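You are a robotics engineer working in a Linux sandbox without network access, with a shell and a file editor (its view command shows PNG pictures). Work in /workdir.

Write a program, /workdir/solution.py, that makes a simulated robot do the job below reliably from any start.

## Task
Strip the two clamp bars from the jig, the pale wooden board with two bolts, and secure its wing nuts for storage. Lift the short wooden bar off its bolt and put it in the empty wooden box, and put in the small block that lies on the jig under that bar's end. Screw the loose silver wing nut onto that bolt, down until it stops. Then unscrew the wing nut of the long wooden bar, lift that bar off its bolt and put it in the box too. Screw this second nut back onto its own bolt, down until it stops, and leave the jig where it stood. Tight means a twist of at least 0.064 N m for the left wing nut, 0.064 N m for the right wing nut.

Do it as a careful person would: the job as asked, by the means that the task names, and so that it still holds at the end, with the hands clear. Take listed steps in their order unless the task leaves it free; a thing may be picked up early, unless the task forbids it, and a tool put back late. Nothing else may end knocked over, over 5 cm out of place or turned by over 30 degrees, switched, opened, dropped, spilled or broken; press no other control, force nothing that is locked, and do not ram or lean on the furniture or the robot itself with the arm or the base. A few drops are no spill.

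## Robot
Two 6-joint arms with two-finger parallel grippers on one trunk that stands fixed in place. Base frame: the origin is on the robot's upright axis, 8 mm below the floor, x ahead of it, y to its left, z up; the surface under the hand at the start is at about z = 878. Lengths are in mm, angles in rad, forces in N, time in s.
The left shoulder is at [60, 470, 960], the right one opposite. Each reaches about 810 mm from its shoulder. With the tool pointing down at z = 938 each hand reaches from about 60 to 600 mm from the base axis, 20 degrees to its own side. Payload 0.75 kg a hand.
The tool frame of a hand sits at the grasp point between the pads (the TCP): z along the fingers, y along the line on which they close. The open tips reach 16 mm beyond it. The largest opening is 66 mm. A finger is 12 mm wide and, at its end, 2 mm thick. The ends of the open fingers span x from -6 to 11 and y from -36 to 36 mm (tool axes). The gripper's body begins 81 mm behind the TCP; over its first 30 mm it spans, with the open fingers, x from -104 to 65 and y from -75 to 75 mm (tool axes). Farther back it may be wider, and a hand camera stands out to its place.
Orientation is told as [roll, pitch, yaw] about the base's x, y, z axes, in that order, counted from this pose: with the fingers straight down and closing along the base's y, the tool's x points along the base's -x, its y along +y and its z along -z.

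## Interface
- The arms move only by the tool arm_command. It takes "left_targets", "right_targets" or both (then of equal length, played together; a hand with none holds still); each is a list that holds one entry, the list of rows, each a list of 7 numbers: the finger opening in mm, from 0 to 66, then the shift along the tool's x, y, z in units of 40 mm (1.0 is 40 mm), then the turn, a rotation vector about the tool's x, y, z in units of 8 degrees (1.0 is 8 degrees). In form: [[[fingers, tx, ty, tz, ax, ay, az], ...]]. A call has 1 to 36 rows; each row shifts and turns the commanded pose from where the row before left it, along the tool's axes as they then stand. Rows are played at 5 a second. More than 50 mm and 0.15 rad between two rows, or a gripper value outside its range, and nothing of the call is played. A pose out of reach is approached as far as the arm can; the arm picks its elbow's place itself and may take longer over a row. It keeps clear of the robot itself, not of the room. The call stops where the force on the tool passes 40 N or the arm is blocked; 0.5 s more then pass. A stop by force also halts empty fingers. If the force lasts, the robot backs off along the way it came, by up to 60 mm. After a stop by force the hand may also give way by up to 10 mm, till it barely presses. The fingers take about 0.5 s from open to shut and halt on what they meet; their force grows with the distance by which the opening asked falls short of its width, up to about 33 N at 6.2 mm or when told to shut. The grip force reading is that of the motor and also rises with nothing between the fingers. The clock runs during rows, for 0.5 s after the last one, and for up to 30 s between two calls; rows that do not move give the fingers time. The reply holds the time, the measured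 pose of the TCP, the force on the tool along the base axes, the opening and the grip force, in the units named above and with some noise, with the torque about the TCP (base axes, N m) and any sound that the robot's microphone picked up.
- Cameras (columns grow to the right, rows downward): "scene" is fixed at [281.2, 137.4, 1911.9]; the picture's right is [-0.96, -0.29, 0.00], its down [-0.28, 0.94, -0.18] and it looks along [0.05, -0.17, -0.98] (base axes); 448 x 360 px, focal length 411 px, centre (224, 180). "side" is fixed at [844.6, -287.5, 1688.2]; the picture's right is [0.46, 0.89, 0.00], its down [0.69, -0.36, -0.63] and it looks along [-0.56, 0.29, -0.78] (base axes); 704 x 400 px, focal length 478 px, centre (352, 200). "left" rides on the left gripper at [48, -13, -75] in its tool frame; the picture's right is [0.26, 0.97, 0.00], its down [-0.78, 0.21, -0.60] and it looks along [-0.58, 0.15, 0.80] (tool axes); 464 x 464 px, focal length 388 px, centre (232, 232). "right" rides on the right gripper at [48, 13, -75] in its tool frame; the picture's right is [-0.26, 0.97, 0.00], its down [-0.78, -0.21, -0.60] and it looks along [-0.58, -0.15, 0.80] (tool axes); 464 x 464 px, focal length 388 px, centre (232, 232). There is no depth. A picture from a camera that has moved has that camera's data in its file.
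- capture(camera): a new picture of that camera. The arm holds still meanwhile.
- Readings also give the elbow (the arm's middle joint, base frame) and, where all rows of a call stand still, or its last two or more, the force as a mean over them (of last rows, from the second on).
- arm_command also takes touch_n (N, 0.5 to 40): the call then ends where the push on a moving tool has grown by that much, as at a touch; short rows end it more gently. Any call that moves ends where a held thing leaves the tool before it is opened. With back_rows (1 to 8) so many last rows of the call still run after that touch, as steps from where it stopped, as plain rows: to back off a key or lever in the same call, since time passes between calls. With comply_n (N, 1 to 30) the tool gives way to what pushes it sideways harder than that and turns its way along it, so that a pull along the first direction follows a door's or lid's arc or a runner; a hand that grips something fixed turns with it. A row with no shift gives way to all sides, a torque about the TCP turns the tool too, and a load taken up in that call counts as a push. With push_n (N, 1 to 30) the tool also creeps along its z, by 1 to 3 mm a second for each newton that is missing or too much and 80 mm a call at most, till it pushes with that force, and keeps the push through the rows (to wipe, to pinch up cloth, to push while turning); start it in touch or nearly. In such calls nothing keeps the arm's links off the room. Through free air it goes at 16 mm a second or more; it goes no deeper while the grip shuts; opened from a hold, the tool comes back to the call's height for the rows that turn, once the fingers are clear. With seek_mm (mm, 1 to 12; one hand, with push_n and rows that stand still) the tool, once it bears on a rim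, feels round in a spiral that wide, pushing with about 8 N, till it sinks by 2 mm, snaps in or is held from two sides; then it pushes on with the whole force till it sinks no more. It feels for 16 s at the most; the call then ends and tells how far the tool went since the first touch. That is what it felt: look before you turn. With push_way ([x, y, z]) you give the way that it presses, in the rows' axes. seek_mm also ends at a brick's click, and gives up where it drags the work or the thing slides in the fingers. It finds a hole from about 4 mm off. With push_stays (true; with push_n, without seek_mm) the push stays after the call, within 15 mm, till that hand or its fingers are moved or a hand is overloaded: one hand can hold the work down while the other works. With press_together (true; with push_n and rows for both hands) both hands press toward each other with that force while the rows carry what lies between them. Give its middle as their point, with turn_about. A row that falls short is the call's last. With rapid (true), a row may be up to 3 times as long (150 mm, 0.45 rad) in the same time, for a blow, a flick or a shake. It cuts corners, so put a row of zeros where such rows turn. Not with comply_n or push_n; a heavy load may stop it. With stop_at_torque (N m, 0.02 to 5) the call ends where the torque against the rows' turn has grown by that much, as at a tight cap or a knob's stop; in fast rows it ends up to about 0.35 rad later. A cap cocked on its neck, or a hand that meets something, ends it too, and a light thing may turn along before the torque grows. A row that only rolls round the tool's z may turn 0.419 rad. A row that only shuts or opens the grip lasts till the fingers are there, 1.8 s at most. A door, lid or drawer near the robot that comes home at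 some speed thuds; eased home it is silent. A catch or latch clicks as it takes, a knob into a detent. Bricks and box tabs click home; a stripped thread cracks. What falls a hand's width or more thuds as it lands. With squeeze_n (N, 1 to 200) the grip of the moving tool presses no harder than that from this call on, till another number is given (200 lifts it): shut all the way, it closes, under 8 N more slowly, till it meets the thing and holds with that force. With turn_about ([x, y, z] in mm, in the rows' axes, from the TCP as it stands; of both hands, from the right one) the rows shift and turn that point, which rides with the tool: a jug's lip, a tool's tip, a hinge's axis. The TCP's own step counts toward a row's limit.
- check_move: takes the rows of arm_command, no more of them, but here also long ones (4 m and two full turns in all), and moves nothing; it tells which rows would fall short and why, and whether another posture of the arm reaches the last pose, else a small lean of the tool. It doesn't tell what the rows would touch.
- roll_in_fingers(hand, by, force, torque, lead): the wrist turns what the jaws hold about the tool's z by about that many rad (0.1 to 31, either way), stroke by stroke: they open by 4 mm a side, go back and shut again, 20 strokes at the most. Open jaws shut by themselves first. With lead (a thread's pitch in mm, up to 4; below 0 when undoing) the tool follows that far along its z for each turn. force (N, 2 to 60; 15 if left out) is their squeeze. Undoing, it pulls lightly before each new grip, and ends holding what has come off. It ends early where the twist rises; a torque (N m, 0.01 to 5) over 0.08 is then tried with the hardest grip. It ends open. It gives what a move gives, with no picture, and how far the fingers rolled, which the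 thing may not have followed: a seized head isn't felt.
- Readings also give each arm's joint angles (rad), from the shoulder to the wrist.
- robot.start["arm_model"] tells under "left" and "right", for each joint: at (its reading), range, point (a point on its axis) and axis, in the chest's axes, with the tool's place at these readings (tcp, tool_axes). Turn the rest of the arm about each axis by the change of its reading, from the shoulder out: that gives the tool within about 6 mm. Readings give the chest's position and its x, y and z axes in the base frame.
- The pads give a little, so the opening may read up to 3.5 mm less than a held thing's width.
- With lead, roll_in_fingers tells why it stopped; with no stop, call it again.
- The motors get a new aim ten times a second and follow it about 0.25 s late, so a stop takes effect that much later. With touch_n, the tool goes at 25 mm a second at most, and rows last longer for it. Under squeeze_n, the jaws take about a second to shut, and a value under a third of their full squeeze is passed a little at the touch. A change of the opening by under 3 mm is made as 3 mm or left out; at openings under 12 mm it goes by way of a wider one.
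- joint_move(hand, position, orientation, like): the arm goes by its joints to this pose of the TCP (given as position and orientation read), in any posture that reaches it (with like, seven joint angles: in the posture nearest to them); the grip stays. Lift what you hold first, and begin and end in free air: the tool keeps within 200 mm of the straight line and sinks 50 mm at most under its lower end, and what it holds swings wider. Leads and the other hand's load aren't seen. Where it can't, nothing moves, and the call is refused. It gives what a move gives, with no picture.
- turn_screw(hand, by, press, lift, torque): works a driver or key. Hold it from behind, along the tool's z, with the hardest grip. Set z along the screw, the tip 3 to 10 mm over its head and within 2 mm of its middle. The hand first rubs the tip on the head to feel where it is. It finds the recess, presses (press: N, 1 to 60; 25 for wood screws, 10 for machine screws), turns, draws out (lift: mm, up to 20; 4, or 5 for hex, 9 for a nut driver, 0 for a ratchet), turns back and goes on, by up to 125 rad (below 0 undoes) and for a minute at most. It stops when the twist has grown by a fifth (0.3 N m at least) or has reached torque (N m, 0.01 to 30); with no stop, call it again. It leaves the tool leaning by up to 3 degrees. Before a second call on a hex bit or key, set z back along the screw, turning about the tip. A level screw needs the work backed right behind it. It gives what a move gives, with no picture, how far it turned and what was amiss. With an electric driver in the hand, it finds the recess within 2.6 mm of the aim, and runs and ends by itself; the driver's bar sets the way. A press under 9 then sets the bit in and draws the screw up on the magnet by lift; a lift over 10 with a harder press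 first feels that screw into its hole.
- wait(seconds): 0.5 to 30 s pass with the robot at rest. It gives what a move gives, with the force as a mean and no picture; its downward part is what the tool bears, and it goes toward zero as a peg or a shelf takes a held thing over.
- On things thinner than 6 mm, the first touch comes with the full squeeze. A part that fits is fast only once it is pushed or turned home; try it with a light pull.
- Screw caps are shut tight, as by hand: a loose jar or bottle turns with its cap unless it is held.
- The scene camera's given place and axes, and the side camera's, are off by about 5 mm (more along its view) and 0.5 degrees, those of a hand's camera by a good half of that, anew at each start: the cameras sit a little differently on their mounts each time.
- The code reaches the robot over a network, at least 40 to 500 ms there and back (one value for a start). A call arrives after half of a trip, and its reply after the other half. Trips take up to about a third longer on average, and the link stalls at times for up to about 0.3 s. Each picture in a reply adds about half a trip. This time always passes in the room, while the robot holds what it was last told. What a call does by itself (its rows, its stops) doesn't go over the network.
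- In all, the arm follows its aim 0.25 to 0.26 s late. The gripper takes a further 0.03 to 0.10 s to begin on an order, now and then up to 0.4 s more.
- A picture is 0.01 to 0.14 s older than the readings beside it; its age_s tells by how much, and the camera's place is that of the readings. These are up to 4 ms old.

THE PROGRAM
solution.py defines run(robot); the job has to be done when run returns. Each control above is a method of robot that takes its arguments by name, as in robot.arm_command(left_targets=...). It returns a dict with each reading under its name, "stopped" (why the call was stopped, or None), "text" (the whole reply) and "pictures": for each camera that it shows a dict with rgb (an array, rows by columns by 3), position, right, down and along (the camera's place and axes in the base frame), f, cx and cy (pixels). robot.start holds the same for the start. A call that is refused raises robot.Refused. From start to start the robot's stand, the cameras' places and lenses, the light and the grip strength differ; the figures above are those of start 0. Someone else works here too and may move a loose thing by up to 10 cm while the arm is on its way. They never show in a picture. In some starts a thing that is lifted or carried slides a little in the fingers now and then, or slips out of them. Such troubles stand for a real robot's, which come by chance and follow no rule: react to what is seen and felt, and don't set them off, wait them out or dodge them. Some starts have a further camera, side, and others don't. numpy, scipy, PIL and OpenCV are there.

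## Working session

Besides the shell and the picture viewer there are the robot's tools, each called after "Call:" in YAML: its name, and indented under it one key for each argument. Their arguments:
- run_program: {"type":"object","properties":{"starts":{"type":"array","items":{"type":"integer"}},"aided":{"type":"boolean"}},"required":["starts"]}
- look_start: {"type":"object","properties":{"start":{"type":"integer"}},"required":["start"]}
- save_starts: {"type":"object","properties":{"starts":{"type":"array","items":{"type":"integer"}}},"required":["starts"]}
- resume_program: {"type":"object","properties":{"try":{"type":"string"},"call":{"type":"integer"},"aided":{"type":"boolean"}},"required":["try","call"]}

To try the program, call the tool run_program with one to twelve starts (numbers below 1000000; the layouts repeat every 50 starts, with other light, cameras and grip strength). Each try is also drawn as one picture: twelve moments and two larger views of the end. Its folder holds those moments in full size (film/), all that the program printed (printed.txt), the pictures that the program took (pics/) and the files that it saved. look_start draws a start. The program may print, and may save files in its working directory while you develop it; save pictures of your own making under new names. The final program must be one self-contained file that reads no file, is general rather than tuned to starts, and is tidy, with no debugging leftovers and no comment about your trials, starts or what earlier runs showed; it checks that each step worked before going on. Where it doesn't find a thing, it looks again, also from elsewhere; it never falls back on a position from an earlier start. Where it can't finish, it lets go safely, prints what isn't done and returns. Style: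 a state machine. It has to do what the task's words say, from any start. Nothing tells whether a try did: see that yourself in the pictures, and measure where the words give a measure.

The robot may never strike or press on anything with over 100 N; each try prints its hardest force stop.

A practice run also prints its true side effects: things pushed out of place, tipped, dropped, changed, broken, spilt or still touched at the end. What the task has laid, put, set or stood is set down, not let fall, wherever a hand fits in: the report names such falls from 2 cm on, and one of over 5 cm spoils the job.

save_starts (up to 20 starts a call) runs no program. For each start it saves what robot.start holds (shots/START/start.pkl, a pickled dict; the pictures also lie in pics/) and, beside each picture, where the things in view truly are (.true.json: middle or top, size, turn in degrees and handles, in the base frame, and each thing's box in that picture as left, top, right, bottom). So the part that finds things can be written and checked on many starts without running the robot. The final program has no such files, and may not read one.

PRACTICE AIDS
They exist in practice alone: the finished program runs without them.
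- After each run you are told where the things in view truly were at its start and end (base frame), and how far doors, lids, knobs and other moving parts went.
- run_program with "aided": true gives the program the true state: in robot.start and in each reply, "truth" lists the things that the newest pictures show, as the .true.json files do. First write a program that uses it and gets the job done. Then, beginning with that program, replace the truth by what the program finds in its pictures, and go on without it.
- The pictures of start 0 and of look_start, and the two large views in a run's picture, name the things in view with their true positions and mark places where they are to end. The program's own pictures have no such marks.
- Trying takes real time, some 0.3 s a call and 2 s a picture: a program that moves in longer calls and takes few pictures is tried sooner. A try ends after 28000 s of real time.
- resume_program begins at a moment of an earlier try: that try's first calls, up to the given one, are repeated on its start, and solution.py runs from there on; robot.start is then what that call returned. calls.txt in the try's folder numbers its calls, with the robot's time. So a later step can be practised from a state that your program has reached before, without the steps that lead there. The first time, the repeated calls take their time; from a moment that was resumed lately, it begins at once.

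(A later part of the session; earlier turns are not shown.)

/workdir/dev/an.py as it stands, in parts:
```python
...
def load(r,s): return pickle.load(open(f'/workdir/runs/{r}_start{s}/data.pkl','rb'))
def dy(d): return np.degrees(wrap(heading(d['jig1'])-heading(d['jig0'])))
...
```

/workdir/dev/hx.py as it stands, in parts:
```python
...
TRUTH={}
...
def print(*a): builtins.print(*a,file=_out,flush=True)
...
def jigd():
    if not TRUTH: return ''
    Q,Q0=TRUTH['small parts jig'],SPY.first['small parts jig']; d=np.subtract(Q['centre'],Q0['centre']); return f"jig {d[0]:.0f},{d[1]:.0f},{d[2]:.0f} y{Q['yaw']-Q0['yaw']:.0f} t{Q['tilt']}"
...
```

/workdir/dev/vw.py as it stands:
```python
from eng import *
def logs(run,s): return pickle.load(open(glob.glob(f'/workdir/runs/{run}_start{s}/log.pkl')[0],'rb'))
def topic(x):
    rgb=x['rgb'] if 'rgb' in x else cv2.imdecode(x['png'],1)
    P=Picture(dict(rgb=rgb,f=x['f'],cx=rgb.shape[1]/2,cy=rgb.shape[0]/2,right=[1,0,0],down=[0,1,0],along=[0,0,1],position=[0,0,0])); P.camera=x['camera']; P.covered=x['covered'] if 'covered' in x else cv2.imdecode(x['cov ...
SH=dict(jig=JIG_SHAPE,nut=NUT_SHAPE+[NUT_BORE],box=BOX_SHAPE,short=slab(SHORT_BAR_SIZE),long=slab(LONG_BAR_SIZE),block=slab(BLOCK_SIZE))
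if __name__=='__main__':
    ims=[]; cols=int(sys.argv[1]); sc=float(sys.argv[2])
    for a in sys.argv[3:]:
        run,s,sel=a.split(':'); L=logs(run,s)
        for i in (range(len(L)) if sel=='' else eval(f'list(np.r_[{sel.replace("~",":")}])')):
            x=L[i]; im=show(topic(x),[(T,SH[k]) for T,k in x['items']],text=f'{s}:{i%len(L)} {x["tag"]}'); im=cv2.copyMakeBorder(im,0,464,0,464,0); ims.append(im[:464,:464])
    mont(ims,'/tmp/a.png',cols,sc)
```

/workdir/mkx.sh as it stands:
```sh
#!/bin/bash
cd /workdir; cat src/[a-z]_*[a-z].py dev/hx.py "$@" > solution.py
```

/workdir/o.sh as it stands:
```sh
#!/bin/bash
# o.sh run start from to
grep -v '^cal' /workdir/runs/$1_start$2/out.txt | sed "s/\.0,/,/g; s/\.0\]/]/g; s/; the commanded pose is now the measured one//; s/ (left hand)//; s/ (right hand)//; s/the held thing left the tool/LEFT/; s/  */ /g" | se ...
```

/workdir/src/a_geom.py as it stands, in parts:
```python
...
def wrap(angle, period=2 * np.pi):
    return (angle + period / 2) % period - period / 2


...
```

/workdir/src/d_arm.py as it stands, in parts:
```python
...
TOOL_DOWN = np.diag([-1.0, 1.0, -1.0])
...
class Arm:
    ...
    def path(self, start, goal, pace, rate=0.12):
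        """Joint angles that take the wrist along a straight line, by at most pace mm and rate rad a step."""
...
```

```bash
cd /workdir; cat runs/021_start30/out.txt | sed 's/\.0\b//g; s/, /,/g' | cut -c1-330
```

```text
0 -82/5/[862,948] N[383,96,918] -13 t5 L921 o28.1 p[377.6,92.4,930.7] m[0.2,0.3,0.01] f[1.3,-1.3,3.7]
1 -82/5/[862,948] N[383,95,918] -13 t5 L921 o28.1 p[378.4,91.8,930.8] m[0.31,0.53,0.01] f[1.2,-1.7,7.6]
2 -82/5/[862,948] N[383,95,918] -56 t5 L921 o28.1 p[378.5,91.7,930.7] m[0.36,0.16,0.14] f[-6.2,5.9,4]
3 -82/5/[862,948] N[383,96,918] -101 t5 L921 o28.1 p[378.4,91.5,930.5] m[0.2,0.16,0.15] f[-6.3,6.4,3.9]
4 -82/5/[862,948] N[383,96,918] -145 t5 L921 o27.8 p[377.9,91.2,930.1] m[-0.2,0.03,0.12] f[-8.5,9.9,3.2]
5 -82/5/[862,948] N[383,95,918] 170 t5 L921 o27.8 p[377.9,90.9,929.8] m[-0.23,0,0.15] f[-8.5,7.9,2.6]
6 -82/5/[862,948] N[383,95,918] 170 t5 L921 o49.9 p[378,91.8,929.4] m[0.3,0.24,-0.03] f[2.4,-2.7,4.3]
7 -82/4/[862,947] N[383,96,918] 170 t4 L921 o27.6 p[378.2,91.8,929.5] m[0.25,0.27,-0.01] f[1.1,-2.2,3.6]
8 -82/4/[862,947] N[384,95,918] 170 t4 L921 o27.6 p[378.9,91.4,929.1] m[0.31,0.24,0.09] f[3.8,-4.1,8]
9 -82/4/[863,947] N[383,95,918] 127 t4 L921 o27.6 p[379.2,91,929.1] m[0.06,-0.03,0.14] f[-2.3,1.7,5]
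10 -82/2/[867,944] N[384,94,919] 117 t2 L922 o17.8 p[378.5,90.7,926.7] m[-0.23,-0.05,-0.02] f[-1,2.7,2.5]
11 -100/4/[863,955] N[384,95,919] 79 t4 L922 o17.3 p[379.9,90.8,926.1] m[-0.72,-0.17,0.08] f[-0.7,2,2.2]
12 -103/5/[862,948] N[383,97,917] 35 t5 L922 o17.3 p[379,91.7,924.6] m[-0.5,-0.13,0.17] f[-6.5,6.2,0.6]
13 -103/5/[862,948] N[383,97,917] 35 t5 L922 o50.4 p[377.2,92.2,924.4] m[0.28,0.32,0.04] f[3.7,-2.1,1.6]
14 -103/5/[862,948] N[382,97,917] 35 t4 L921 o17.3 p[377.1,92.4,924.1] m[0.2,0.03,-0.01] f[-0.8,1.3,-0.9]
15 -103/5/[862,948] N[382,97,917] 35 t4 L921 o17.3 p[377.8,91.5,923.9] m[0.44,0.2,0.03] f[5.2,-6.2,7.9]
16 -103/4/[862,947] N[383,96,917] -9 t4 L921 o17.3 p[377.8,91.5,923.8] m[-0.48,-0.31,0.14] f[-2.9,3.9,3]
17 -103/4/[863,947] N[384,95,917] -54 t4 L921 o17.3 p[378.2,91.2,923.8] m[-0.75,-0.18,0.16] f[-9.5,11.4,-0.4]
18 -103/4/[863,947] N[384,95,917] -99 t4 L921 o17.3 p[378.4,91.5,924.2] m[-0.52,0.09,0.17] f[-2.6,5.5,0.4]
19 -103/4/[863,947] N[383,95,917] -143 t4 L921 o17.3 p[378.6,91.6,924.2] m[-0.06,0.24,0.13] f[0,0.8,2.6]
20 -103/5/[862,948] N[383,95,917] -144 t5 L921 o50.4 p[377.9,91.9,924.1] m[0.28,0.25,0] f[4.8,-6.1,2.8]
```

```bash
cd /workdir/dev; python vw.py 3 1.0 021:30:8~14
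```

```text
(no output)
```

View /tmp/a.png

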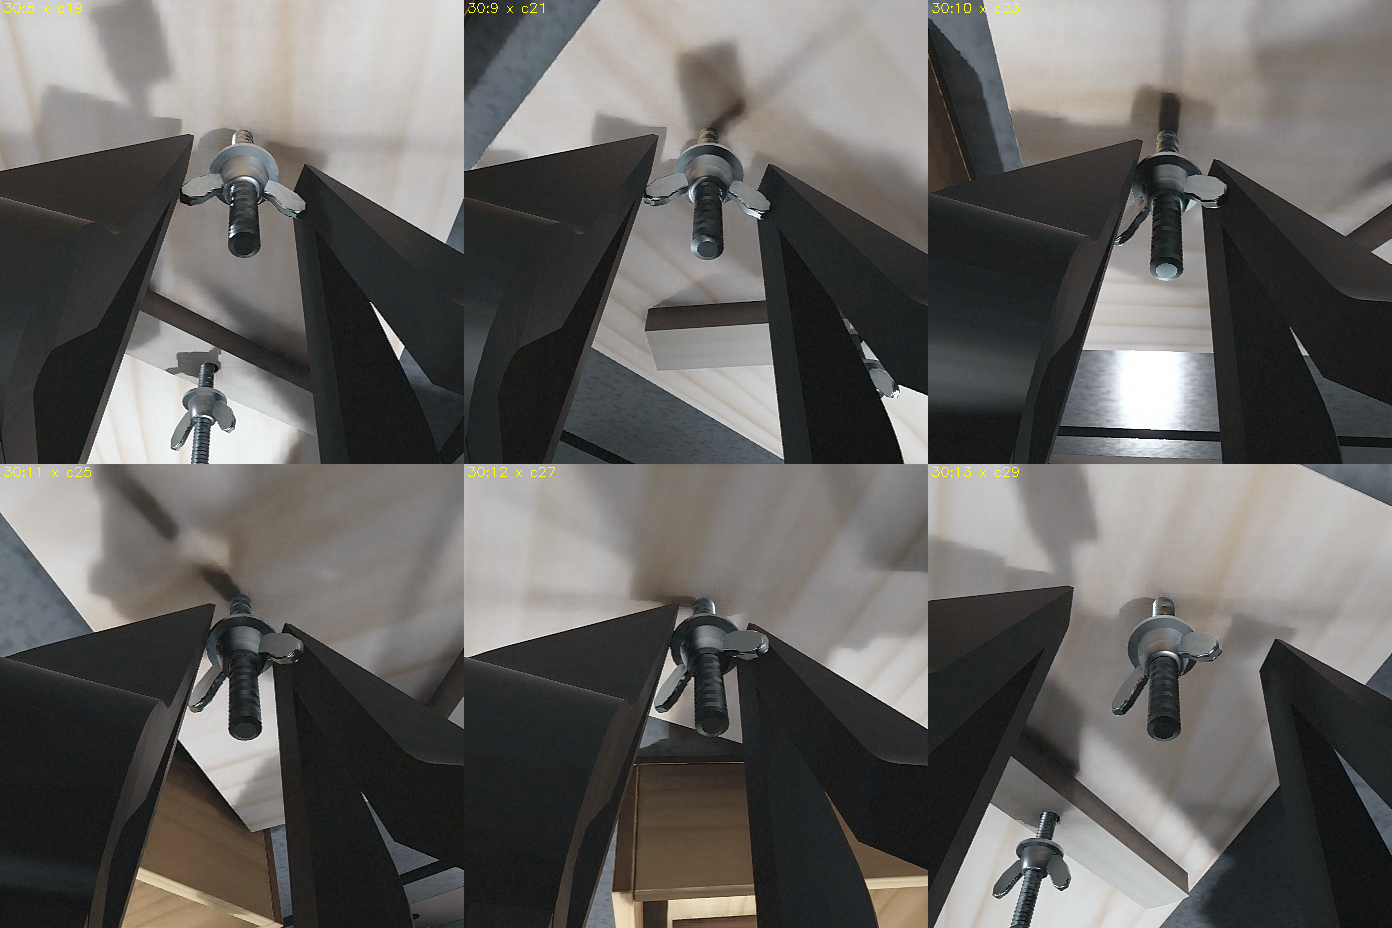

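```bash
cd /workdir/dev; cat an.py; ls ../runs/018_start*/data.pkl; python an.py 018 2>&1 | head -50 | cut -c1-200
```

```text
from eng import *
import itertools
def load(r,s): return pickle.load(open(f'/workdir/runs/{r}_start{s}/data.pkl','rb'))
def dy(d): return np.degrees(wrap(heading(d['jig1'])-heading(d['jig0'])))
if __name__=='__main__':
  for s in sys.argv[2:]:
    try: D=load(sys.argv[1],s)
    except Exception: continue
    print('start',s,'lean',np.degrees(np.mean([d['lean'] for d in D])).round(1))
    for k,g in itertools.groupby(D,key=lambda d:(d['tag'],d['way'])):
        g=list(g); sh=apply(g[-1]['jig1'],BOLTS['right'])-apply(g[0]['jig0'],BOLTS['right'])
        print(f'{k[0]:9}{k[1]:2}',' '.join(f"{d['ev']}{dy(d):.0f}".replace('-0','0') for d in g),sh[:2].round(0))
../runs/018_start0/data.pkl
../runs/018_start11/data.pkl
../runs/018_start3/data.pkl
../runs/018_start30/data.pkl
```

```bash
cd /workdir/dev; python an.py 018 0 3 11 30 2>&1 | head -50 | cut -c1-200; cat > /tmp/q.py <<'EOF'
import sys; sys.path.insert(0,'/workdir/dev')
from an import *
for s in (0,3,11,30):
    D=load('018',s); print(s,[(d['tag'],d['way'],round(d['h0']),round(dy(d)),d['o0'],d['o1'],d['tilt']) for d in D if abs(dy(d))>3])
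    print('   hmin',min(d['h0'] for d in D))
EOF
python /tmp/q.py
```

```text
start 0 lean 1.8
start     1 X0 L0 0 0 L0 [ 4. -3.]
start 3 lean 0.4
start     1 L0 0 0 0 0 0 [-2.  0.]
deepP     1 0 0 0 0 0 0 0 0 0 0 0 [ 1. -1.]
flange    1 L0 0 0 0 0 0 0 0 0 0 0 [-2.  1.]
shallow   1 L0 0 0 0 0 0 0 L0 L0 0 0 [-0.  3.]
deep      1 L0 1 0 0 -28 S-1 0 L0 0 0 0 [ 3. -2.]
shallowP  1 L0 0 0 0 0 0 L1 0 t0 t0 t0 [ 2. -3.]
deepP    -1 L0 L0 0 0 t1 t0 S0 L0 L0 L0 L0 [ 2. -8.]
flange   -1 0 0 0 0 0 0 L0 0 L0 0 0 [ 3. -2.]
shallow  -1 L0 L0 0 L0 0 0 0 0 L1 L0 L0 [-5. -1.]
deep     -1 L0 0 0 L0 t0 0 0 L0 L0 0 0 [ 3. -2.]
shallowP -1 L0 0 L0 0 0 0 L0 L0 0 L0 L0 [ 1. -2.]
start 11 lean 0.7
start     1 L0 L0 0 0 0 [2. 3.]
start 30 lean 0.5
start     1 L0 L0 0 0 0 0 [-1.  1.]
shallow   1 L0 0 0 0 0 0 0 0 0 0 0 [-2. -3.]
deep      1 L0 0 0 L1 0 0 t0 t0 0 0 0 [ 0. -2.]
shallowP  1 L0 0 L0 L0 0 L0 0 0 0 0 0 [-1. -4.]
deepP     1 L0 L0 L0 t0 0 0 0 0 0 0 -1 [ 2. -3.]
flange    1 0 -14 0 0 -1 0 -1 0 0 -1 t-1 [-4.  1.]
shallow  -1 L0 0 [1. 3.]
shallow   1 t-1 -1 t-1 t0 0 t0 t0 S0 -26 [-15.  -0.]
0 []
   hmin 50.52940489131527
3 [('deep', 1, 27, -28, 25.0, 24.6, 4)]
   hmin 15.098072424188672
11 []
   hmin 50.494543683673214
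30 [('flange', 1, 21, -14, 15.4, 15.1, 4), ('shallow', 1, 13, -26, 27.1, 17.3, 3)]
   hmin 12.529014330498399
```

```bash
cd /workdir; for s in 0 3 11; do echo $s; grep -E ' h[0-9.]+>' runs/019_start$s/out.txt | sed -E 's/.*h[0-9.]+>([0-9.]+) (T[0-9]+ r[0-9]+).*jig(.*) t.*/\1 \2\3/' | tr '\n' ';' | cut -c1-700; echo; done
cat > dev/x10.py <<'EOF'
def main(robot):
    def cmd(rows,**k):
        rows=(np.array(rows,float)/np.r_[1,[40]*3,[np.radians(8)]*3]).tolist()
        return robot.arm_command(left_targets=[rows],**k)
    def st(r):
        Q=TRUTH['small parts jig'];N=TRUTH['right wing nut']
        return f"{Q['yaw']+82:.0f}/{Q['tilt']} r{(N['yaw']-Q['yaw'])%360:.0f} m{100*r['left_moment'][2]:.0f}"
    r=robot.capture(camera='left')
    cmd([[50,0,0,6/4,0,0,np.pi/8]]*4); cmd([[50,0,0,5,0,0,0]])
    def roll(a,o): n=int(abs(a)/.4)+1; return [[o,0,0,0,0,0,a/n]]*n
    for s in range(12):
        r=cmd([[21]+[0]*6]*2); o=[f"{r['left_position'][2]-TRUTH['right wing nut']['centre'][2]+8:.0f} {TRUTH['right wing nut']['centre'][2]} {r['left_opening']}"]
        while r['left_joint angles'][6]>-2.3:
            r=cmd(roll(.6,21)); o.append(st(r))
        cmd([[50,0,0,.6,0,0,0]]*2+roll(-np.pi-1.0,50)); print(s,' | '.join(o))
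EOF
./mkx.sh dev/x10.py
```

```text
0
53.3 T54 r253 -9,-9,0 y1;47.3 T47 r325 -9,-9,0 y1;37.1 T37 r335 -8,-5,0 y1;26.7 T27 r11 16,-8,0 y-4;25.5 T26 r168 30,3,0 y-23;25.5 T26 r168 29,3,0 y-23;25.5 T26 r168 29,3,0 y-23;25.5 T26 r168 29,3,0 y-23;

3
  31 126/215 NO m0.08 s0.19 v1.00 ; m0.09 s0.59 v0.21 ; m0.09 s0.58 v0.21 ; m0.04 s0.21 v1.00 h53.0>53.0 T-11 r89 t0 [ 4.2  0.7 11. ] LtLLttLL jig 2,9,0 y1 t5;  32 127/215 NO m0.09 s0.24 v1.00 ; m0.11 s0.81 v0.19 ; m0.03 s0.18 v1.00 h53.0>53.0 T-11 r89 t0 [-1.2  6.5 10.1]  jig 2,9,0 y1 t5;53.3 T53 r130 2,8,0 y1;49.0 T49 r23 2,7,0 y2;38.8 T38 r40 1,3,0 y2;28.6 T29 r57 0,0,0 y3;26.1 T26 r90 50,-14,0 y-20;19.4 T19 r311 52,-14,0 y-20;13.3 T13 r181 54,-15,0 y-21;13.3 T13 r55 54,-14,0 y-21;12.6 T13 r15 55,-15,0 y-21;13.1 T13 r333 55,-16,0 y-21;12.9 T13 r296 55,-16,0 y-21;12.7 T12 r254 55,-16,0 y-21;12.7 T12 r216 54,-16,0 y-21;12.1 T12 r173 55,-16,0 y-21;12.0 T12 r132 55,-17,0 y-21;12.1 T12 r118 60

11
53.5 T53 r247 0,2,0 y0;47.2 T46 r258 -1,3,0 y0;36.5 T35 r270 -1,2,0 y1;26.3 T25 r284 -2,2,0 y2;26.3 T25 r185 66,-23,0 y-29;24.6 T23 r295 76,-34,0 y-38;19.0 T17 r239 78,-32,0 y-42;17.0 T16 r299 85,-37,0 y-49;15.2 T14 r320 99,-61,0 y-62;14.3 T13 r69 108,-91,0 y-76;13.5 T12 r167 110,-87,0 y-76;13.3 T12 r80 110,-86,0 y-77;
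```

Call:
resume_program:
  try: "019_start30"
  call: 377
  aided: true

```text
start 30: the program ran to its end; ended at 770 s after 109 calls; force stops 0; side effects: jig was pushed out of place; hold down was dragged, not carried; picture: runs/022_start30/film.png
truly, at the start (base frame, mm): short hold-down bar middle [387.0, 101.0, 904.0], turned -25.0 degrees; kit box top [448.0, -90.0, 875.0], turned -84.0 degrees; heel block middle [404.0, 77.0, 894.0], turned -53.0 degrees; small parts jig middle [388.0, 236.0, 905.0], turned -84.0 degrees; long hold-down bar middle [384.0, 203.0, 892.0], turned -30.0 degrees; left wing nut middle [386.0, 201.0, 921.0], turned -84.0 degrees; right wing nut middle [307.0, -5.0, 878.0], turned -84.0 degrees; kit box middle [448.0, -90.0, 900.0], turned -84.0 degrees; pine offcut middle [599.0, -143.0, 878.0], turned -119.0 degrees; pine offcut middle [610.0, -187.0, 878.0], turned -2.0 degrees; pine offcut middle [606.0, -233.0, 878.0], turned -127.0 degrees
truly, at the end (base frame, mm): short hold-down bar middle [465.0, -155.0, 881.0], turned -178.0 degrees; kit box top [454.0, -110.0, 875.0], turned -88.0 degrees; heel block middle [461.0, -51.0, 883.0], turned -88.0 degrees; small parts jig middle [430.0, 272.0, 905.0], turned -88.0 degrees; long hold-down bar middle [423.0, 239.0, 892.0], turned -35.0 degrees; right wing nut middle [415.0, 138.0, 914.0], turned 70.0 degrees; left wing nut middle [425.0, 237.0, 921.0], turned -88.0 degrees; kit box middle [454.0, -110.0, 900.0], turned -88.0 degrees; pine offcut middle [599.0, -143.0, 878.0], turned -119.0 degrees; table insert middle [726.0, 123.0, 865.0], turned -84.0 degrees; pine offcut middle [610.0, -187.0, 878.0], turned -2.0 degrees; pine offcut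 middle [606.0, -233.0, 878.0], turned -127.0 degrees; sanding block middle [635.0, -411.0, 885.0], turned -76.0 degrees; shortest gable log middle [825.0, 134.0, 880.0], turned -84.0 degrees
```

```bash
cd /workdir; cat runs/022_start30/out.txt | sed 's/\.0\b//g; s/, /,/g' | cut -c1-330
```

```text
0 14 918 21.1 | 0/5 r69 m5 | 0/5 r56 m14 | 0/5 r23 m14 | 0/5 r349 m12 | 0/5 r315 m15 | 0/5 r280 m19
1 10 918 21.4 | 0/5 r280 m6 | 0/5 r271 m18 | 0/5 r238 m16 | 0/5 r203 m14 | 0/4 r169 m17 | 0/4 r135 m16 | -5/5 r106 m17
2 9 917 21.1 | -5/5 r106 m1 | -5/4 r90 m21 | -5/5 r56 m17 | -5/4 r22 m22 | -5/4 r347 m20 | -5/4 r314 m16 | -5/5 r279 m13
3 8 917 21.4 | -5/5 r279 m2 | -5/4 r272 m17 | -5/4 r238 m17 | -5/4 r204 m17 | -5/4 r170 m24 | -5/4 r136 m14
4 8 916 21.1 | -5/5 r135 m4 | -5/5 r124 m13 | -5/5 r90 m15 | -5/5 r56 m17 | -5/4 r22 m23 | -5/4 r348 m11 | -5/4 r314 m13
5 6 916 21.1 | -5/5 r314 m1 | -6/5 r306 m12 | -7/5 r273 m19 | -7/5 r239 m11 | -7/5 r205 m17 | -7/4 r171 m18 | -13/4 r142 m7
6 6 915 21.4 | -14/5 r143 m1 | -14/5 r127 m12 | -14/4 r93 m18 | -14/4 r58 m12 | -14/4 r24 m17 | -14/4 r350 m19 | -14/4 r316 m16
7 6 914 20.9 | -14/5 r316 m0 | -14/5 r306 m18 | -17/4 r276 m16 | -17/4 r241 m18 | -16/3 r207 m19 | -16/3 r175 m13 | -17/3 r158 m12
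8 5 914 21.1 | -6/5 r157 m-1 | -6/5 r157 m1 | -6/5 r157 m0 | -6/5 r157 m-1 | -6/5 r157 m4 | -6/5 r157 m0 | -6/5 r157 m3
9 4 914 21.1 | -6/5 r158 m-3 | -6/5 r158 m5 | -6/5 r158 m8 | -6/5 r158 m3 | -6/5 r158 m4 | -6/5 r158 m6 | -6/5 r158 m4
10 2 914 21.1 | -6/5 r158 m4 | -6/5 r158 m4 | -6/5 r158 m2 | -6/5 r158 m-1 | -6/5 r158 m9 | -6/5 r158 m1 | -6/5 r158 m0
11 1 914 21.1 | -6/5 r158 m7 | -6/5 r158 m7 | -6/5 r158 m-1 | -6/5 r158 m-1 | -6/5 r158 m10 | -6/5 r158 m3 | -6/5 r158 m4
```

```bash
cd /workdir; cat > dev/x10.py <<'EOF'
def main(robot):
    def cmd(rows,**k):
        rows=(np.array(rows,float)/np.r_[1,[40]*3,[np.radians(8)]*3]).tolist()
        return robot.arm_command(left_targets=[rows],**k)
    r=robot.capture(camera='left')
    print([t for t in r['truth'] if 'centre' not in t or 'nut' in t['name']])
    for s in range(26):
        o=[]
        r=cmd([[0]+[0]*6]*2,squeeze_n=200); o.append(f"{r['left_opening']}")
        for k in range(4):
            r=cmd([[0,0,0,.04,0,0,np.pi/8]]*2); o.append(f"{100*r['left_moment'][2]:.0f}")
        o.append(f"{r['left_opening']}")
        r=cmd([[50,0,0,0,0,0,0]]+[[50,0,0,0,0,0,-np.pi/8]]*8)
        N,Q=TRUTH['right wing nut'],TRUTH['small parts jig']; print(s,N['centre'][2]-892,(N['yaw']-Q['yaw'])%360,Q['yaw'],' '.join(o))
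EOF
./mkx.sh dev/x10.py
```

```text
(no output)
```

Call:
resume_program:
  try: "019_start30"
  call: 292
  aided: true

```text
start 30: the program ran to its end; ended at 691 s after 157 calls; force stops 0; side effects: hold down was dragged, not carried; picture: runs/023_start30/film.png
truly, at the start (base frame, mm): short hold-down bar middle [387.0, 101.0, 904.0], turned -25.0 degrees; kit box top [448.0, -90.0, 875.0], turned -84.0 degrees; heel block middle [404.0, 77.0, 894.0], turned -53.0 degrees; small parts jig middle [388.0, 236.0, 905.0], turned -84.0 degrees; long hold-down bar middle [384.0, 203.0, 892.0], turned -30.0 degrees; left wing nut middle [386.0, 201.0, 921.0], turned -84.0 degrees; right wing nut middle [307.0, -5.0, 878.0], turned -84.0 degrees; kit box middle [448.0, -90.0, 900.0], turned -84.0 degrees; pine offcut middle [599.0, -143.0, 878.0], turned -119.0 degrees; pine offcut middle [610.0, -187.0, 878.0], turned -2.0 degrees; pine offcut middle [606.0, -233.0, 878.0], turned -127.0 degrees
truly, at the end (base frame, mm): short hold-down bar middle [461.0, -134.0, 881.0], turned -174.0 degrees; kit box top [448.0, -90.0, 875.0], turned -84.0 degrees; heel block middle [450.0, -31.0, 883.0], turned -83.0 degrees; small parts jig middle [363.0, 207.0, 905.0], turned -86.0 degrees; long hold-down bar middle [358.0, 175.0, 892.0], turned -32.0 degrees; right wing nut middle [352.0, 73.0, 922.0], turned -103.0 degrees; left wing nut middle [359.0, 172.0, 921.0], turned -86.0 degrees; kit box middle [448.0, -90.0, 900.0], turned -84.0 degrees; pine offcut middle [599.0, -143.0, 878.0], turned -119.0 degrees; table insert middle [726.0, 123.0, 865.0], turned -84.0 degrees; pine offcut middle [610.0, -187.0, 878.0], turned -2.0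 degrees; pine offcut middle [606.0, -233.0, 878.0], turned -127.0 degrees; sanding block middle [635.0, -411.0, 885.0], turned -76.0 degrees; shortest gable log middle [825.0, 134.0, 880.0], turned -84.0 degrees
```

```bash
cd /workdir; cat runs/023_start30/out.txt | sed 's/\.0\b//g; s/, /,/g' | cut -c1-600
```

```text
[{'name': 'kit box','top': [448,-90,875],'size': [222,122],'yaw': -84},{'name': 'right wing nut','centre': [381,99,930],'size': [30,17,16],'yaw': -37,'tilt': 5,'foot_top_z': [920,939]},{'name': 'left wing nut','centre': [382,198,921],'size': [19,26,16],'yaw': -82,'tilt': 5,'foot_top_z': [912,930]}]
0 37 226 -82 28.1 3 5 7 7 28.1
1 37 48 -82 28.1 7 -1 5 10 28.1
2 36 229 -82 27.8 6 -1 3 4 27.8
3 35 50 -82 27.8 2 -1 0 4 27.8
4 35 231 -82 27.8 6 8 3 3 27.8
5 34 53 -82 27.8 4 7 5 2 27.8
6 33 235 -82 27.8 2 2 -1 2 27.6
7 33 74 -82 17.3 6 -1 -2 5 17
8 32 328 -81 10.1 3 6 4 8 5.5
9 32 135 -82 5.5 4 6 4 -1 1.2
10 31 329 -82 5.5 18 9 3 9 5.5
11 31 136 -83 5.5 6 2 4 3 1.2
12 30 334 -87 5.5 4 7 5 4 1.2
13 30 344 -87 0 -2 1 6 5 0
14 30 344 -87 0 -6 2 3 8 0
15 30 343 -86 0 4 -2 2 5 0
16 30 343 -86 0 5 1 3 5 0
17 30 343 -86 0 5 5 -3 3 0
18 30 343 -86 0 1 1 0 2 0
19 30 343 -86 0 2 6 2 2 0
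20 30 343 -86 0 4 -1 2 1 0
21 30 343 -86 0 7 8 -2 6 0
22 30 343 -86 0 6 0 -3 1 0
23 30 343 -86 0 2 7 -2 4 0
24 30 343 -86 0 4 5 5 3 0
25 30 343 -86 0 1 2 3 -1 0
```

View /workdir/start0/pics/000_left.png

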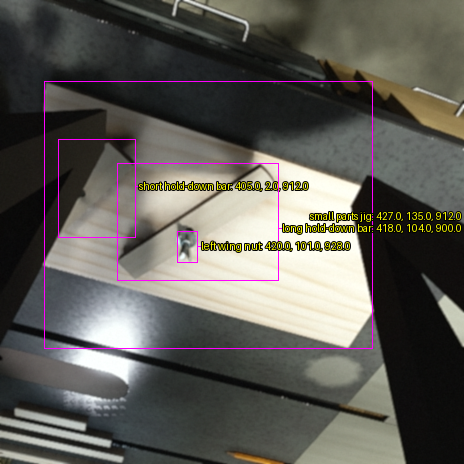

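```bash
cd /workdir; grep -n capture runs/019_start30/calls.txt | awk '$1+0>330 && $1+0<380' ; cat > dev/x10.py <<'EOF'
def main(robot):
    def cmd(rows,**k):
        rows=(np.array(rows,float)/np.r_[1,[40]*3,[np.radians(8)]*3]).tolist()
        return robot.arm_command(left_targets=[rows],**k)
    r=robot.capture(camera='left')
    def ny(): return TRUTH['right wing nut']['yaw']
    def hy(): return np.degrees(r['left_orientation'][2])
    off=ny()-hy()
    for s,w in enumerate([1]*7+[-1]*7):
        o=[]
        d=wrap(np.radians(hy()+off-ny()),np.pi)
        if abs(d)>.03: r=cmd([[50,0,0,0,0,0,d/4]]*4)
        r=cmd([[0]+[0]*6]*2,squeeze_n=200); o.append(f"{r['left_opening']}")
        for k in range(8):
            r=cmd([[0,0,0,.08*w,0,0,w*np.pi/8]]); o.append(f"{100*r['left_moment'][2]:.0f}")
        o.append(f"{r['left_opening']}")
        r=cmd([[50,0,0,0,0,0,0]]+[[50,0,0,0,0,0,-w*np.pi/8]]*8*(s!=6))
        N,Q=TRUTH['right wing nut'],TRUTH['small parts jig']; print(s,N['centre'][2]-892,(N['yaw']-Q['yaw'])%360,Q['yaw'],' '.join(o))
EOF
./mkx.sh dev/x10.py
```

```text
339:339 552.4 s capture
348:348 568.4 s capture
358:358 584.8 s capture
367:367 600.2 s capture
377:377 619.2 s capture
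```

Call:
resume_program:
  try: "019_start30"
  call: 348
  aided: true

```text
start 30: the program ran to its end; ended at 569 s after 1 calls; force stops 0; side effects: none; picture: runs/024_start30/film.png
truly, at the start (base frame, mm): short hold-down bar middle [387.0, 101.0, 904.0], turned -25.0 degrees; kit box top [448.0, -90.0, 875.0], turned -84.0 degrees; heel block middle [404.0, 77.0, 894.0], turned -53.0 degrees; small parts jig middle [388.0, 236.0, 905.0], turned -84.0 degrees; long hold-down bar middle [384.0, 203.0, 892.0], turned -30.0 degrees; left wing nut middle [386.0, 201.0, 921.0], turned -84.0 degrees; right wing nut middle [307.0, -5.0, 878.0], turned -84.0 degrees; kit box middle [448.0, -90.0, 900.0], turned -84.0 degrees; pine offcut middle [599.0, -143.0, 878.0], turned -119.0 degrees; pine offcut middle [610.0, -187.0, 878.0], turned -2.0 degrees; pine offcut middle [606.0, -233.0, 878.0], turned -127.0 degrees
truly, at the end (base frame, mm): short hold-down bar middle [461.0, -134.0, 881.0], turned -174.0 degrees; kit box top [448.0, -90.0, 875.0], turned -84.0 degrees; heel block middle [450.0, -31.0, 883.0], turned -83.0 degrees; small parts jig middle [383.0, 231.0, 905.0], turned -82.0 degrees; long hold-down bar middle [380.0, 198.0, 892.0], turned -28.0 degrees; right wing nut middle [382.0, 97.0, 922.0], turned -24.0 degrees; left wing nut middle [382.0, 196.0, 921.0], turned -82.0 degrees; kit box middle [448.0, -90.0, 900.0], turned -84.0 degrees; pine offcut middle [599.0, -143.0, 878.0], turned -119.0 degrees; table insert middle [726.0, 123.0, 865.0], turned -84.0 degrees; pine offcut middle [610.0, -187.0, 878.0], turned -2.0 degrees; pine offcut middle [606.0, -233.0, 878.0], turned -127.0 degrees; sanding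 block middle [635.0, -411.0, 885.0], turned -76.0 degrees; shortest gable log middle [825.0, 134.0, 880.0], turned -84.0 degrees
```

```bash
cd /workdir; cat runs/024_start30/out.txt | sed 's/\.0\b//g; s/, /,/g' | cut -c1-600; python - <<'EOF'
import json,glob,numpy as np
H=[]
for s in range(50):
    T={}
    for f in glob.glob(f'/workdir/shots/{s}/pics/*.true.json')+glob.glob(f'/workdir/shots/{s}/*.true.json'):
        j=json.load(open(f)); j=j if isinstance(j,list) else j.get('things',j)
        for t in j:
            if 'centre' in t or 'middle' in t: T[t['name']]=t
    try:
        k='centre' if 'centre' in T['left wing nut'] else 'middle'
        H.append((T['left wing nut'][k][2]-T['small parts jig'][k][2], round(T['left wing nut']['yaw']-T['small parts jig']['yaw'])))
    except Exception as e: H.append(None)
from collections import Counter; print(Counter(H))
EOF
```

```text
Traceback (most recent call last):
  File "solution.py",line 1647,in run
    try: main(Spy(robot))
         ~~~~^^^^^^^^^^^^
  File "solution.py",line 1657,in main
    off=ny()-hy()
             ~~^^
  File "solution.py",line 1656,in hy
    def hy(): return np.degrees(r['left_orientation'][2])
                                ~^^^^^^^^^^^^^^^^^^^^
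KeyError: 'left_orientation'

Counter({(16.0, 0): 50})
```

```bash
cd /workdir; sed -i "s/r=robot.capture(camera='left')/r=cmd([[50]+[0]*6])/" dev/x10.py; ./mkx.sh dev/x10.py
```

```text
(no output)
```

Call:
resume_program:
  try: "019_start30"
  call: 348
  aided: true

```text
start 30: the program ran to its end; ended at 731 s after 147 calls; force stops 0; side effects: none; picture: runs/025_start30/film.png
truly, at the start (base frame, mm): short hold-down bar middle [387.0, 101.0, 904.0], turned -25.0 degrees; kit box top [448.0, -90.0, 875.0], turned -84.0 degrees; heel block middle [404.0, 77.0, 894.0], turned -53.0 degrees; small parts jig middle [388.0, 236.0, 905.0], turned -84.0 degrees; long hold-down bar middle [384.0, 203.0, 892.0], turned -30.0 degrees; left wing nut middle [386.0, 201.0, 921.0], turned -84.0 degrees; right wing nut middle [307.0, -5.0, 878.0], turned -84.0 degrees; kit box middle [448.0, -90.0, 900.0], turned -84.0 degrees; pine offcut middle [599.0, -143.0, 878.0], turned -119.0 degrees; pine offcut middle [610.0, -187.0, 878.0], turned -2.0 degrees; pine offcut middle [606.0, -233.0, 878.0], turned -127.0 degrees
truly, at the end (base frame, mm): short hold-down bar middle [461.0, -134.0, 881.0], turned -174.0 degrees; kit box top [448.0, -90.0, 875.0], turned -84.0 degrees; heel block middle [450.0, -31.0, 883.0], turned -83.0 degrees; small parts jig middle [373.0, 231.0, 905.0], turned -78.0 degrees; long hold-down bar middle [372.0, 198.0, 892.0], turned -25.0 degrees; right wing nut middle [381.0, 97.0, 922.0], turned -15.0 degrees; left wing nut middle [374.0, 196.0, 921.0], turned -78.0 degrees; kit box middle [448.0, -90.0, 900.0], turned -84.0 degrees; pine offcut middle [599.0, -143.0, 878.0], turned -119.0 degrees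; table insert middle [726.0, 123.0, 865.0], turned -84.0 degrees; pine offcut middle [610.0, -187.0, 878.0], turned -2.0 degrees; pine offcut middle [606.0, -233.0, 878.0], turned -127.0 degrees; sanding block middle [635.0, -411.0, 885.0], turned -76.0 degrees; shortest gable log middle [825.0, 134.0, 880.0], turned -84.0 degrees
```

```bash
cd /workdir; cat runs/025_start30/out.txt | sed 's/\.0\b//g; s/, /,/g' | cut -c1-600
```

```text
0 30 239 -82 27.8 5 2 2 0 2 4 2 -2 27.8
1 29 61 -82 27.8 6 1 6 1 5 7 1 1 27.8
2 28 242 -82 27.8 5 5 6 -3 2 3 1 2 27.8
3 28 65 -82 27.8 5 1 3 4 -2 6 14 15 27.8
4 27 248 -82 28.1 14 17 12 15 11 9 10 15 27.8
5 26 71 -82 28.1 19 10 17 13 17 14 13 15 27.8
6 26 253 -82 28.1 13 16 15 14 13 14 8 16 27.8
7 27 72 -82 27.8 -13 -16 -9 -16 -17 -18 -17 -8 27.8
8 27 249 -82 27.8 -13 -15 -16 -18 -19 -13 -13 -12 28.1
9 28 65 -81 27.8 -14 -16 -14 -18 -18 -18 -13 -14 27.8
10 28 243 -79 26.9 -16 -6 -2 -3 0 -8 -2 -2 26.4
11 29 63 -79 26.9 0 -6 -3 -2 -3 -7 -8 -7 26.4
12 30 242 -78 26.9 -5 -4 -6 -1 -1 -5 -4 -1 26.4
13 30 63 -78 26.9 -2 3 0 1 -1 1 -2 -1 26.4
```

```bash
cd /workdir; cat > dev/x10.py <<'EOF'
def main(robot):
    R=[None]
    def cmd(rows,**k):
        rows=(np.array(rows,float)/np.r_[1,[40]*3,[np.radians(8)]*3]).tolist()
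        R[0]=robot.arm_command(left_targets=[rows],**k); return R[0]
    def ax(): return Rotation.from_euler('xyz',R[0]['left_orientation']).as_matrix()@TOOL_DOWN
    def mv(d,o,pace=20,**k):
        n=int(np.linalg.norm(d)/pace)+1; cmd([[o,*(ax().T@np.array(d)/n),0,0,0]]*n,**k); r=R[0]
        print(d,k,r['left_position'],r['left_wrist_force'],jigd(),r['t'])
    cmd([[50]+[0]*6]); SPY.first=dict(TRUTH)
    mv([0,0,60],50); cmd([[0,0,0,0,0,0,.4]]*6); mv([-65,285,0],0); mv([0,0,-60],0)
    mv([0,0,903-R[0]['left_position'][2]],0,5)
    for n in(6,10,16):
        cmd([[0]+[0]*6]*5,push_n=n)
        for d in([25,0,0],[-25,0,0],[0,20,0],[0,-20,0]): mv(d,0,4,push_n=n)
    for d in([25,0,0],[-25,0,0],[0,20,0],[0,-20,0]): mv(d,0,4)
    mv([0,0,40],0)
EOF
./mkx.sh dev/x10.py
```

```text
(no output)
```

Call:
resume_program:
  try: "019_start30"
  call: 348
  aided: true

```text
start 30: the program ran to its end; ended at 617 s after 26 calls; force stops 0; side effects: hold down was dragged, not carried; picture: runs/026_start30/film.png
truly, at the start (base frame, mm): short hold-down bar middle [387.0, 101.0, 904.0], turned -25.0 degrees; kit box top [448.0, -90.0, 875.0], turned -84.0 degrees; heel block middle [404.0, 77.0, 894.0], turned -53.0 degrees; small parts jig middle [388.0, 236.0, 905.0], turned -84.0 degrees; long hold-down bar middle [384.0, 203.0, 892.0], turned -30.0 degrees; left wing nut middle [386.0, 201.0, 921.0], turned -84.0 degrees; right wing nut middle [307.0, -5.0, 878.0], turned -84.0 degrees; kit box middle [448.0, -90.0, 900.0], turned -84.0 degrees; pine offcut middle [599.0, -143.0, 878.0], turned -119.0 degrees; pine offcut middle [610.0, -187.0, 878.0], turned -2.0 degrees; pine offcut middle [606.0, -233.0, 878.0], turned -127.0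 degrees
truly, at the end (base frame, mm): short hold-down bar middle [461.0, -135.0, 881.0], turned -174.0 degrees; kit box top [448.0, -90.0, 875.0], turned -84.0 degrees; heel block middle [450.0, -31.0, 883.0], turned -83.0 degrees; small parts jig middle [430.0, 214.0, 905.0], turned -90.0 degrees; long hold-down bar middle [422.0, 182.0, 892.0], turned -36.0 degrees; left wing nut middle [424.0, 180.0, 921.0], turned -90.0 degrees; right wing nut middle [412.0, 81.0, 922.0], turned -31.0 degrees; kit box middle [448.0, -90.0, 900.0], turned -84.0 degrees; pine offcut middle [606.0, -233.0, 878.0], turned -127.0 degrees; sanding block middle [635.0, -411.0, 885.0], turned -76.0 degrees; pine offcut middle [610.0, -187.0, 878.0], turned -2.0 degrees; mitre gauge middle [574.0, 730.0, 870.0], turned -84.0 degrees; pine offcut middle [599.0, -143.0, 878.0], turned -119.0 degrees
```

```bash
cd /workdir; cat runs/026_start30/out.txt | sed 's/\.0\b//g; s/, /,/g' | cut -c1-200
```

```text
[0,0,60] {} [376.3,94.4,974.5] [1.3,-0.7,-8.5] jig 0,0,0 y0 t5 570.7
[-65,285,0] {} [320.3,376.3,981.5] [13.6,-4.7,1.1] jig 0,0,0 y0 t5 576.2
[0,0,-60] {} [320.1,377.4,929.6] [0.9,0,8] jig 0,0,0 y0 t5 577.7
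[0,0,-26.600000000000023] {} [320,377.3,902.5] [1.6,-0.7,6.9] jig 0,0,0 y0 t5 579.5
[25,0,0] {'push_n': 6} [342.2,377.2,900.6] [-17.8,3.7,11.4] jig 12,-3,0 y-3 t5 583.2
[-25,0,0] {'push_n': 6} [326,376.9,900] [14.1,-2.9,12.2] jig 11,-3,0 y-3 t5 585.2
[0,20,0] {'push_n': 6} [324,390.5,899.7] [10.2,-9.1,16.2] jig 11,1,0 y-3 t5 587.1
[0,-20,0] {'push_n': 6} [320.8,381,899.2] [-9.5,7.2,8.5] jig 11,0,0 y-3 t5 588.9
[25,0,0] {'push_n': 10} [343.3,376.6,899] [-19.4,3.2,17.2] jig 25,-7,0 y-5 t5 592.6
[-25,0,0] {'push_n': 10} [328.6,376.1,898.5] [15.6,-1.2,17.9] jig 24,-7,0 y-5 t5 594.7
[0,20,0] {'push_n': 10} [325.9,388.6,898.3] [6.8,-10.1,17.5] jig 24,-4,0 y-5 t5 596.5
[0,-20,0] {'push_n': 10} [323.3,381.5,898] [-9.8,9.5,14.6] jig 24,-5,0 y-5 t5 598.4
[25,0,0] {'push_n': 16} [344.1,375.4,897.7] [-23.8,3.8,24.5] jig 38,-12,0 y-6 t5 602
[-25,0,0] {'push_n': 16} [331.6,375.7,897.5] [16.3,-1.4,22.5] jig 37,-12,0 y-6 t5 604.1
[0,20,0] {'push_n': 16} [328.8,384.8,897.2] [8.7,-14,26.9] jig 37,-11,0 y-6 t5 605.9
[0,-20,0] {'push_n': 16} [327,381.6,896.9] [-9.1,13.3,23.5] jig 37,-11,0 y-6 t5 607.8
[25,0,0] {} [344.2,375.6,896.8] [-26.8,6.1,27.7] jig 47,-17,0 y-8 t5 609.8
[-25,0,0] {} [324.1,375.7,888] [1.5,0.9,4.6] jig 47,-17,0 y-8 t5 611.8
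[0,20,0] {} [323.4,386.2,888.2] [12,-14,6.1] jig 47,-17,0 y-8 t5 613.7
[0,-20,0] {} [322.2,384.3,887.6] [-6.6,12.1,7.2] jig 47,-17,0 y-8 t5 615.5
[0,0,40] {} [315.8,378.2,915.4] [2.3,0.8,-10.4] jig 47,-17,0 y-8 t5 616.8
```

```bash
cd /workdir; ./o.sh 019 15 1 22 150; cd dev; python vw.py 3 0.8 019:15:7~13
```

```text
 2 box m0.70 s0.92 v1.00 ; m0.54 s0.81 v1.00 ; m0.49 s0.74 v1.00 [ 0.4 0.6 -0.7]
 5 bar_on_bolt long bar m0.49 s0.68 v0.83 e2,0,1 t5
 6 bar_on_bolt short bar m0.64 s0.73 v1.00 e2,-0,-0 t11
== 14/36 real 39 cpu 8 stow short bar
 7 jig m0.21 s0.79 v0.34 (-0,1,-0.4 y0) jig 0,0,0 y0 t5
 8 jig m0.12 s0.76 v0.21 (0,1,0.1 y0) jig 0,0,0 y0 t5
28/56 slid to [-42.1 -19.7 0. ] jig 29,-12,0 y-9 t5
 9 jig m0.27 s0.75 v0.45 (29,-12,-0.5 y-8) jig 29,-12,0 y-9 t5
 10 jig m0.10 s0.68 v0.20 (29,-11,0.5 y-8) jig 29,-12,0 y-9 t5
44/82 slid to [-42.1 -19.7 0. ] jig -35,-23,0 y-15 t5
 11 jig NO m0.00 s0.10 v0.41 ; m0.12 s0.41 v0.39 (29,-11,0.5 y-8) jig -35,-23,0 y-15 t5
 12 jig NO m0.12 s0.46 v0.37 ; m0.12 s0.22 v0.49 (29,-11,0.5 y-8) jig -35,-23,0 y-15 t5
setback while trying to put the short bar in the box: the jig is not where it was
== 49/90 real 100 cpu 19 stow short bar
 13 jig NO m0.00 s0.10 v0.44 ; m0.12 s0.38 v0.45 (29,-11,0.5 y-8) jig -35,-23,0 y-15 t5
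 14 jig m0.13 s0.49 v0.36 ; m0.13 s0.49 v0.36 (-17,42,-0.0 y-14) jig -35,-23,0 y-15 t5
 15 jig m0.09 s0.71 v0.18 (-15,43,-0.4 y-14) jig -35,-23,0 y-15 t5
65/125 slid to [-42.1 -19.7 0. ] jig -35,-23,0 y-15 t5
 16 jig NO m0.10 s0.37 v0.46 ; m0.15 s0.23 v0.75 (-15,43,-0.4 y-14) jig -35,-23,0 y-15 t5
 17 jig m0.45 s0.78 v0.72 (-35,-24,0.4 y-14) jig -35,-23,0 y-15 t5
 18 jig m0.10 s0.81 v0.17 (-33,-24,-0.3 y-14) jig -35,-23,0 y-15 t5
83/156 slid to [-42.1 -19.7 0. ] jig -40,-22,0 y-16 t5
```

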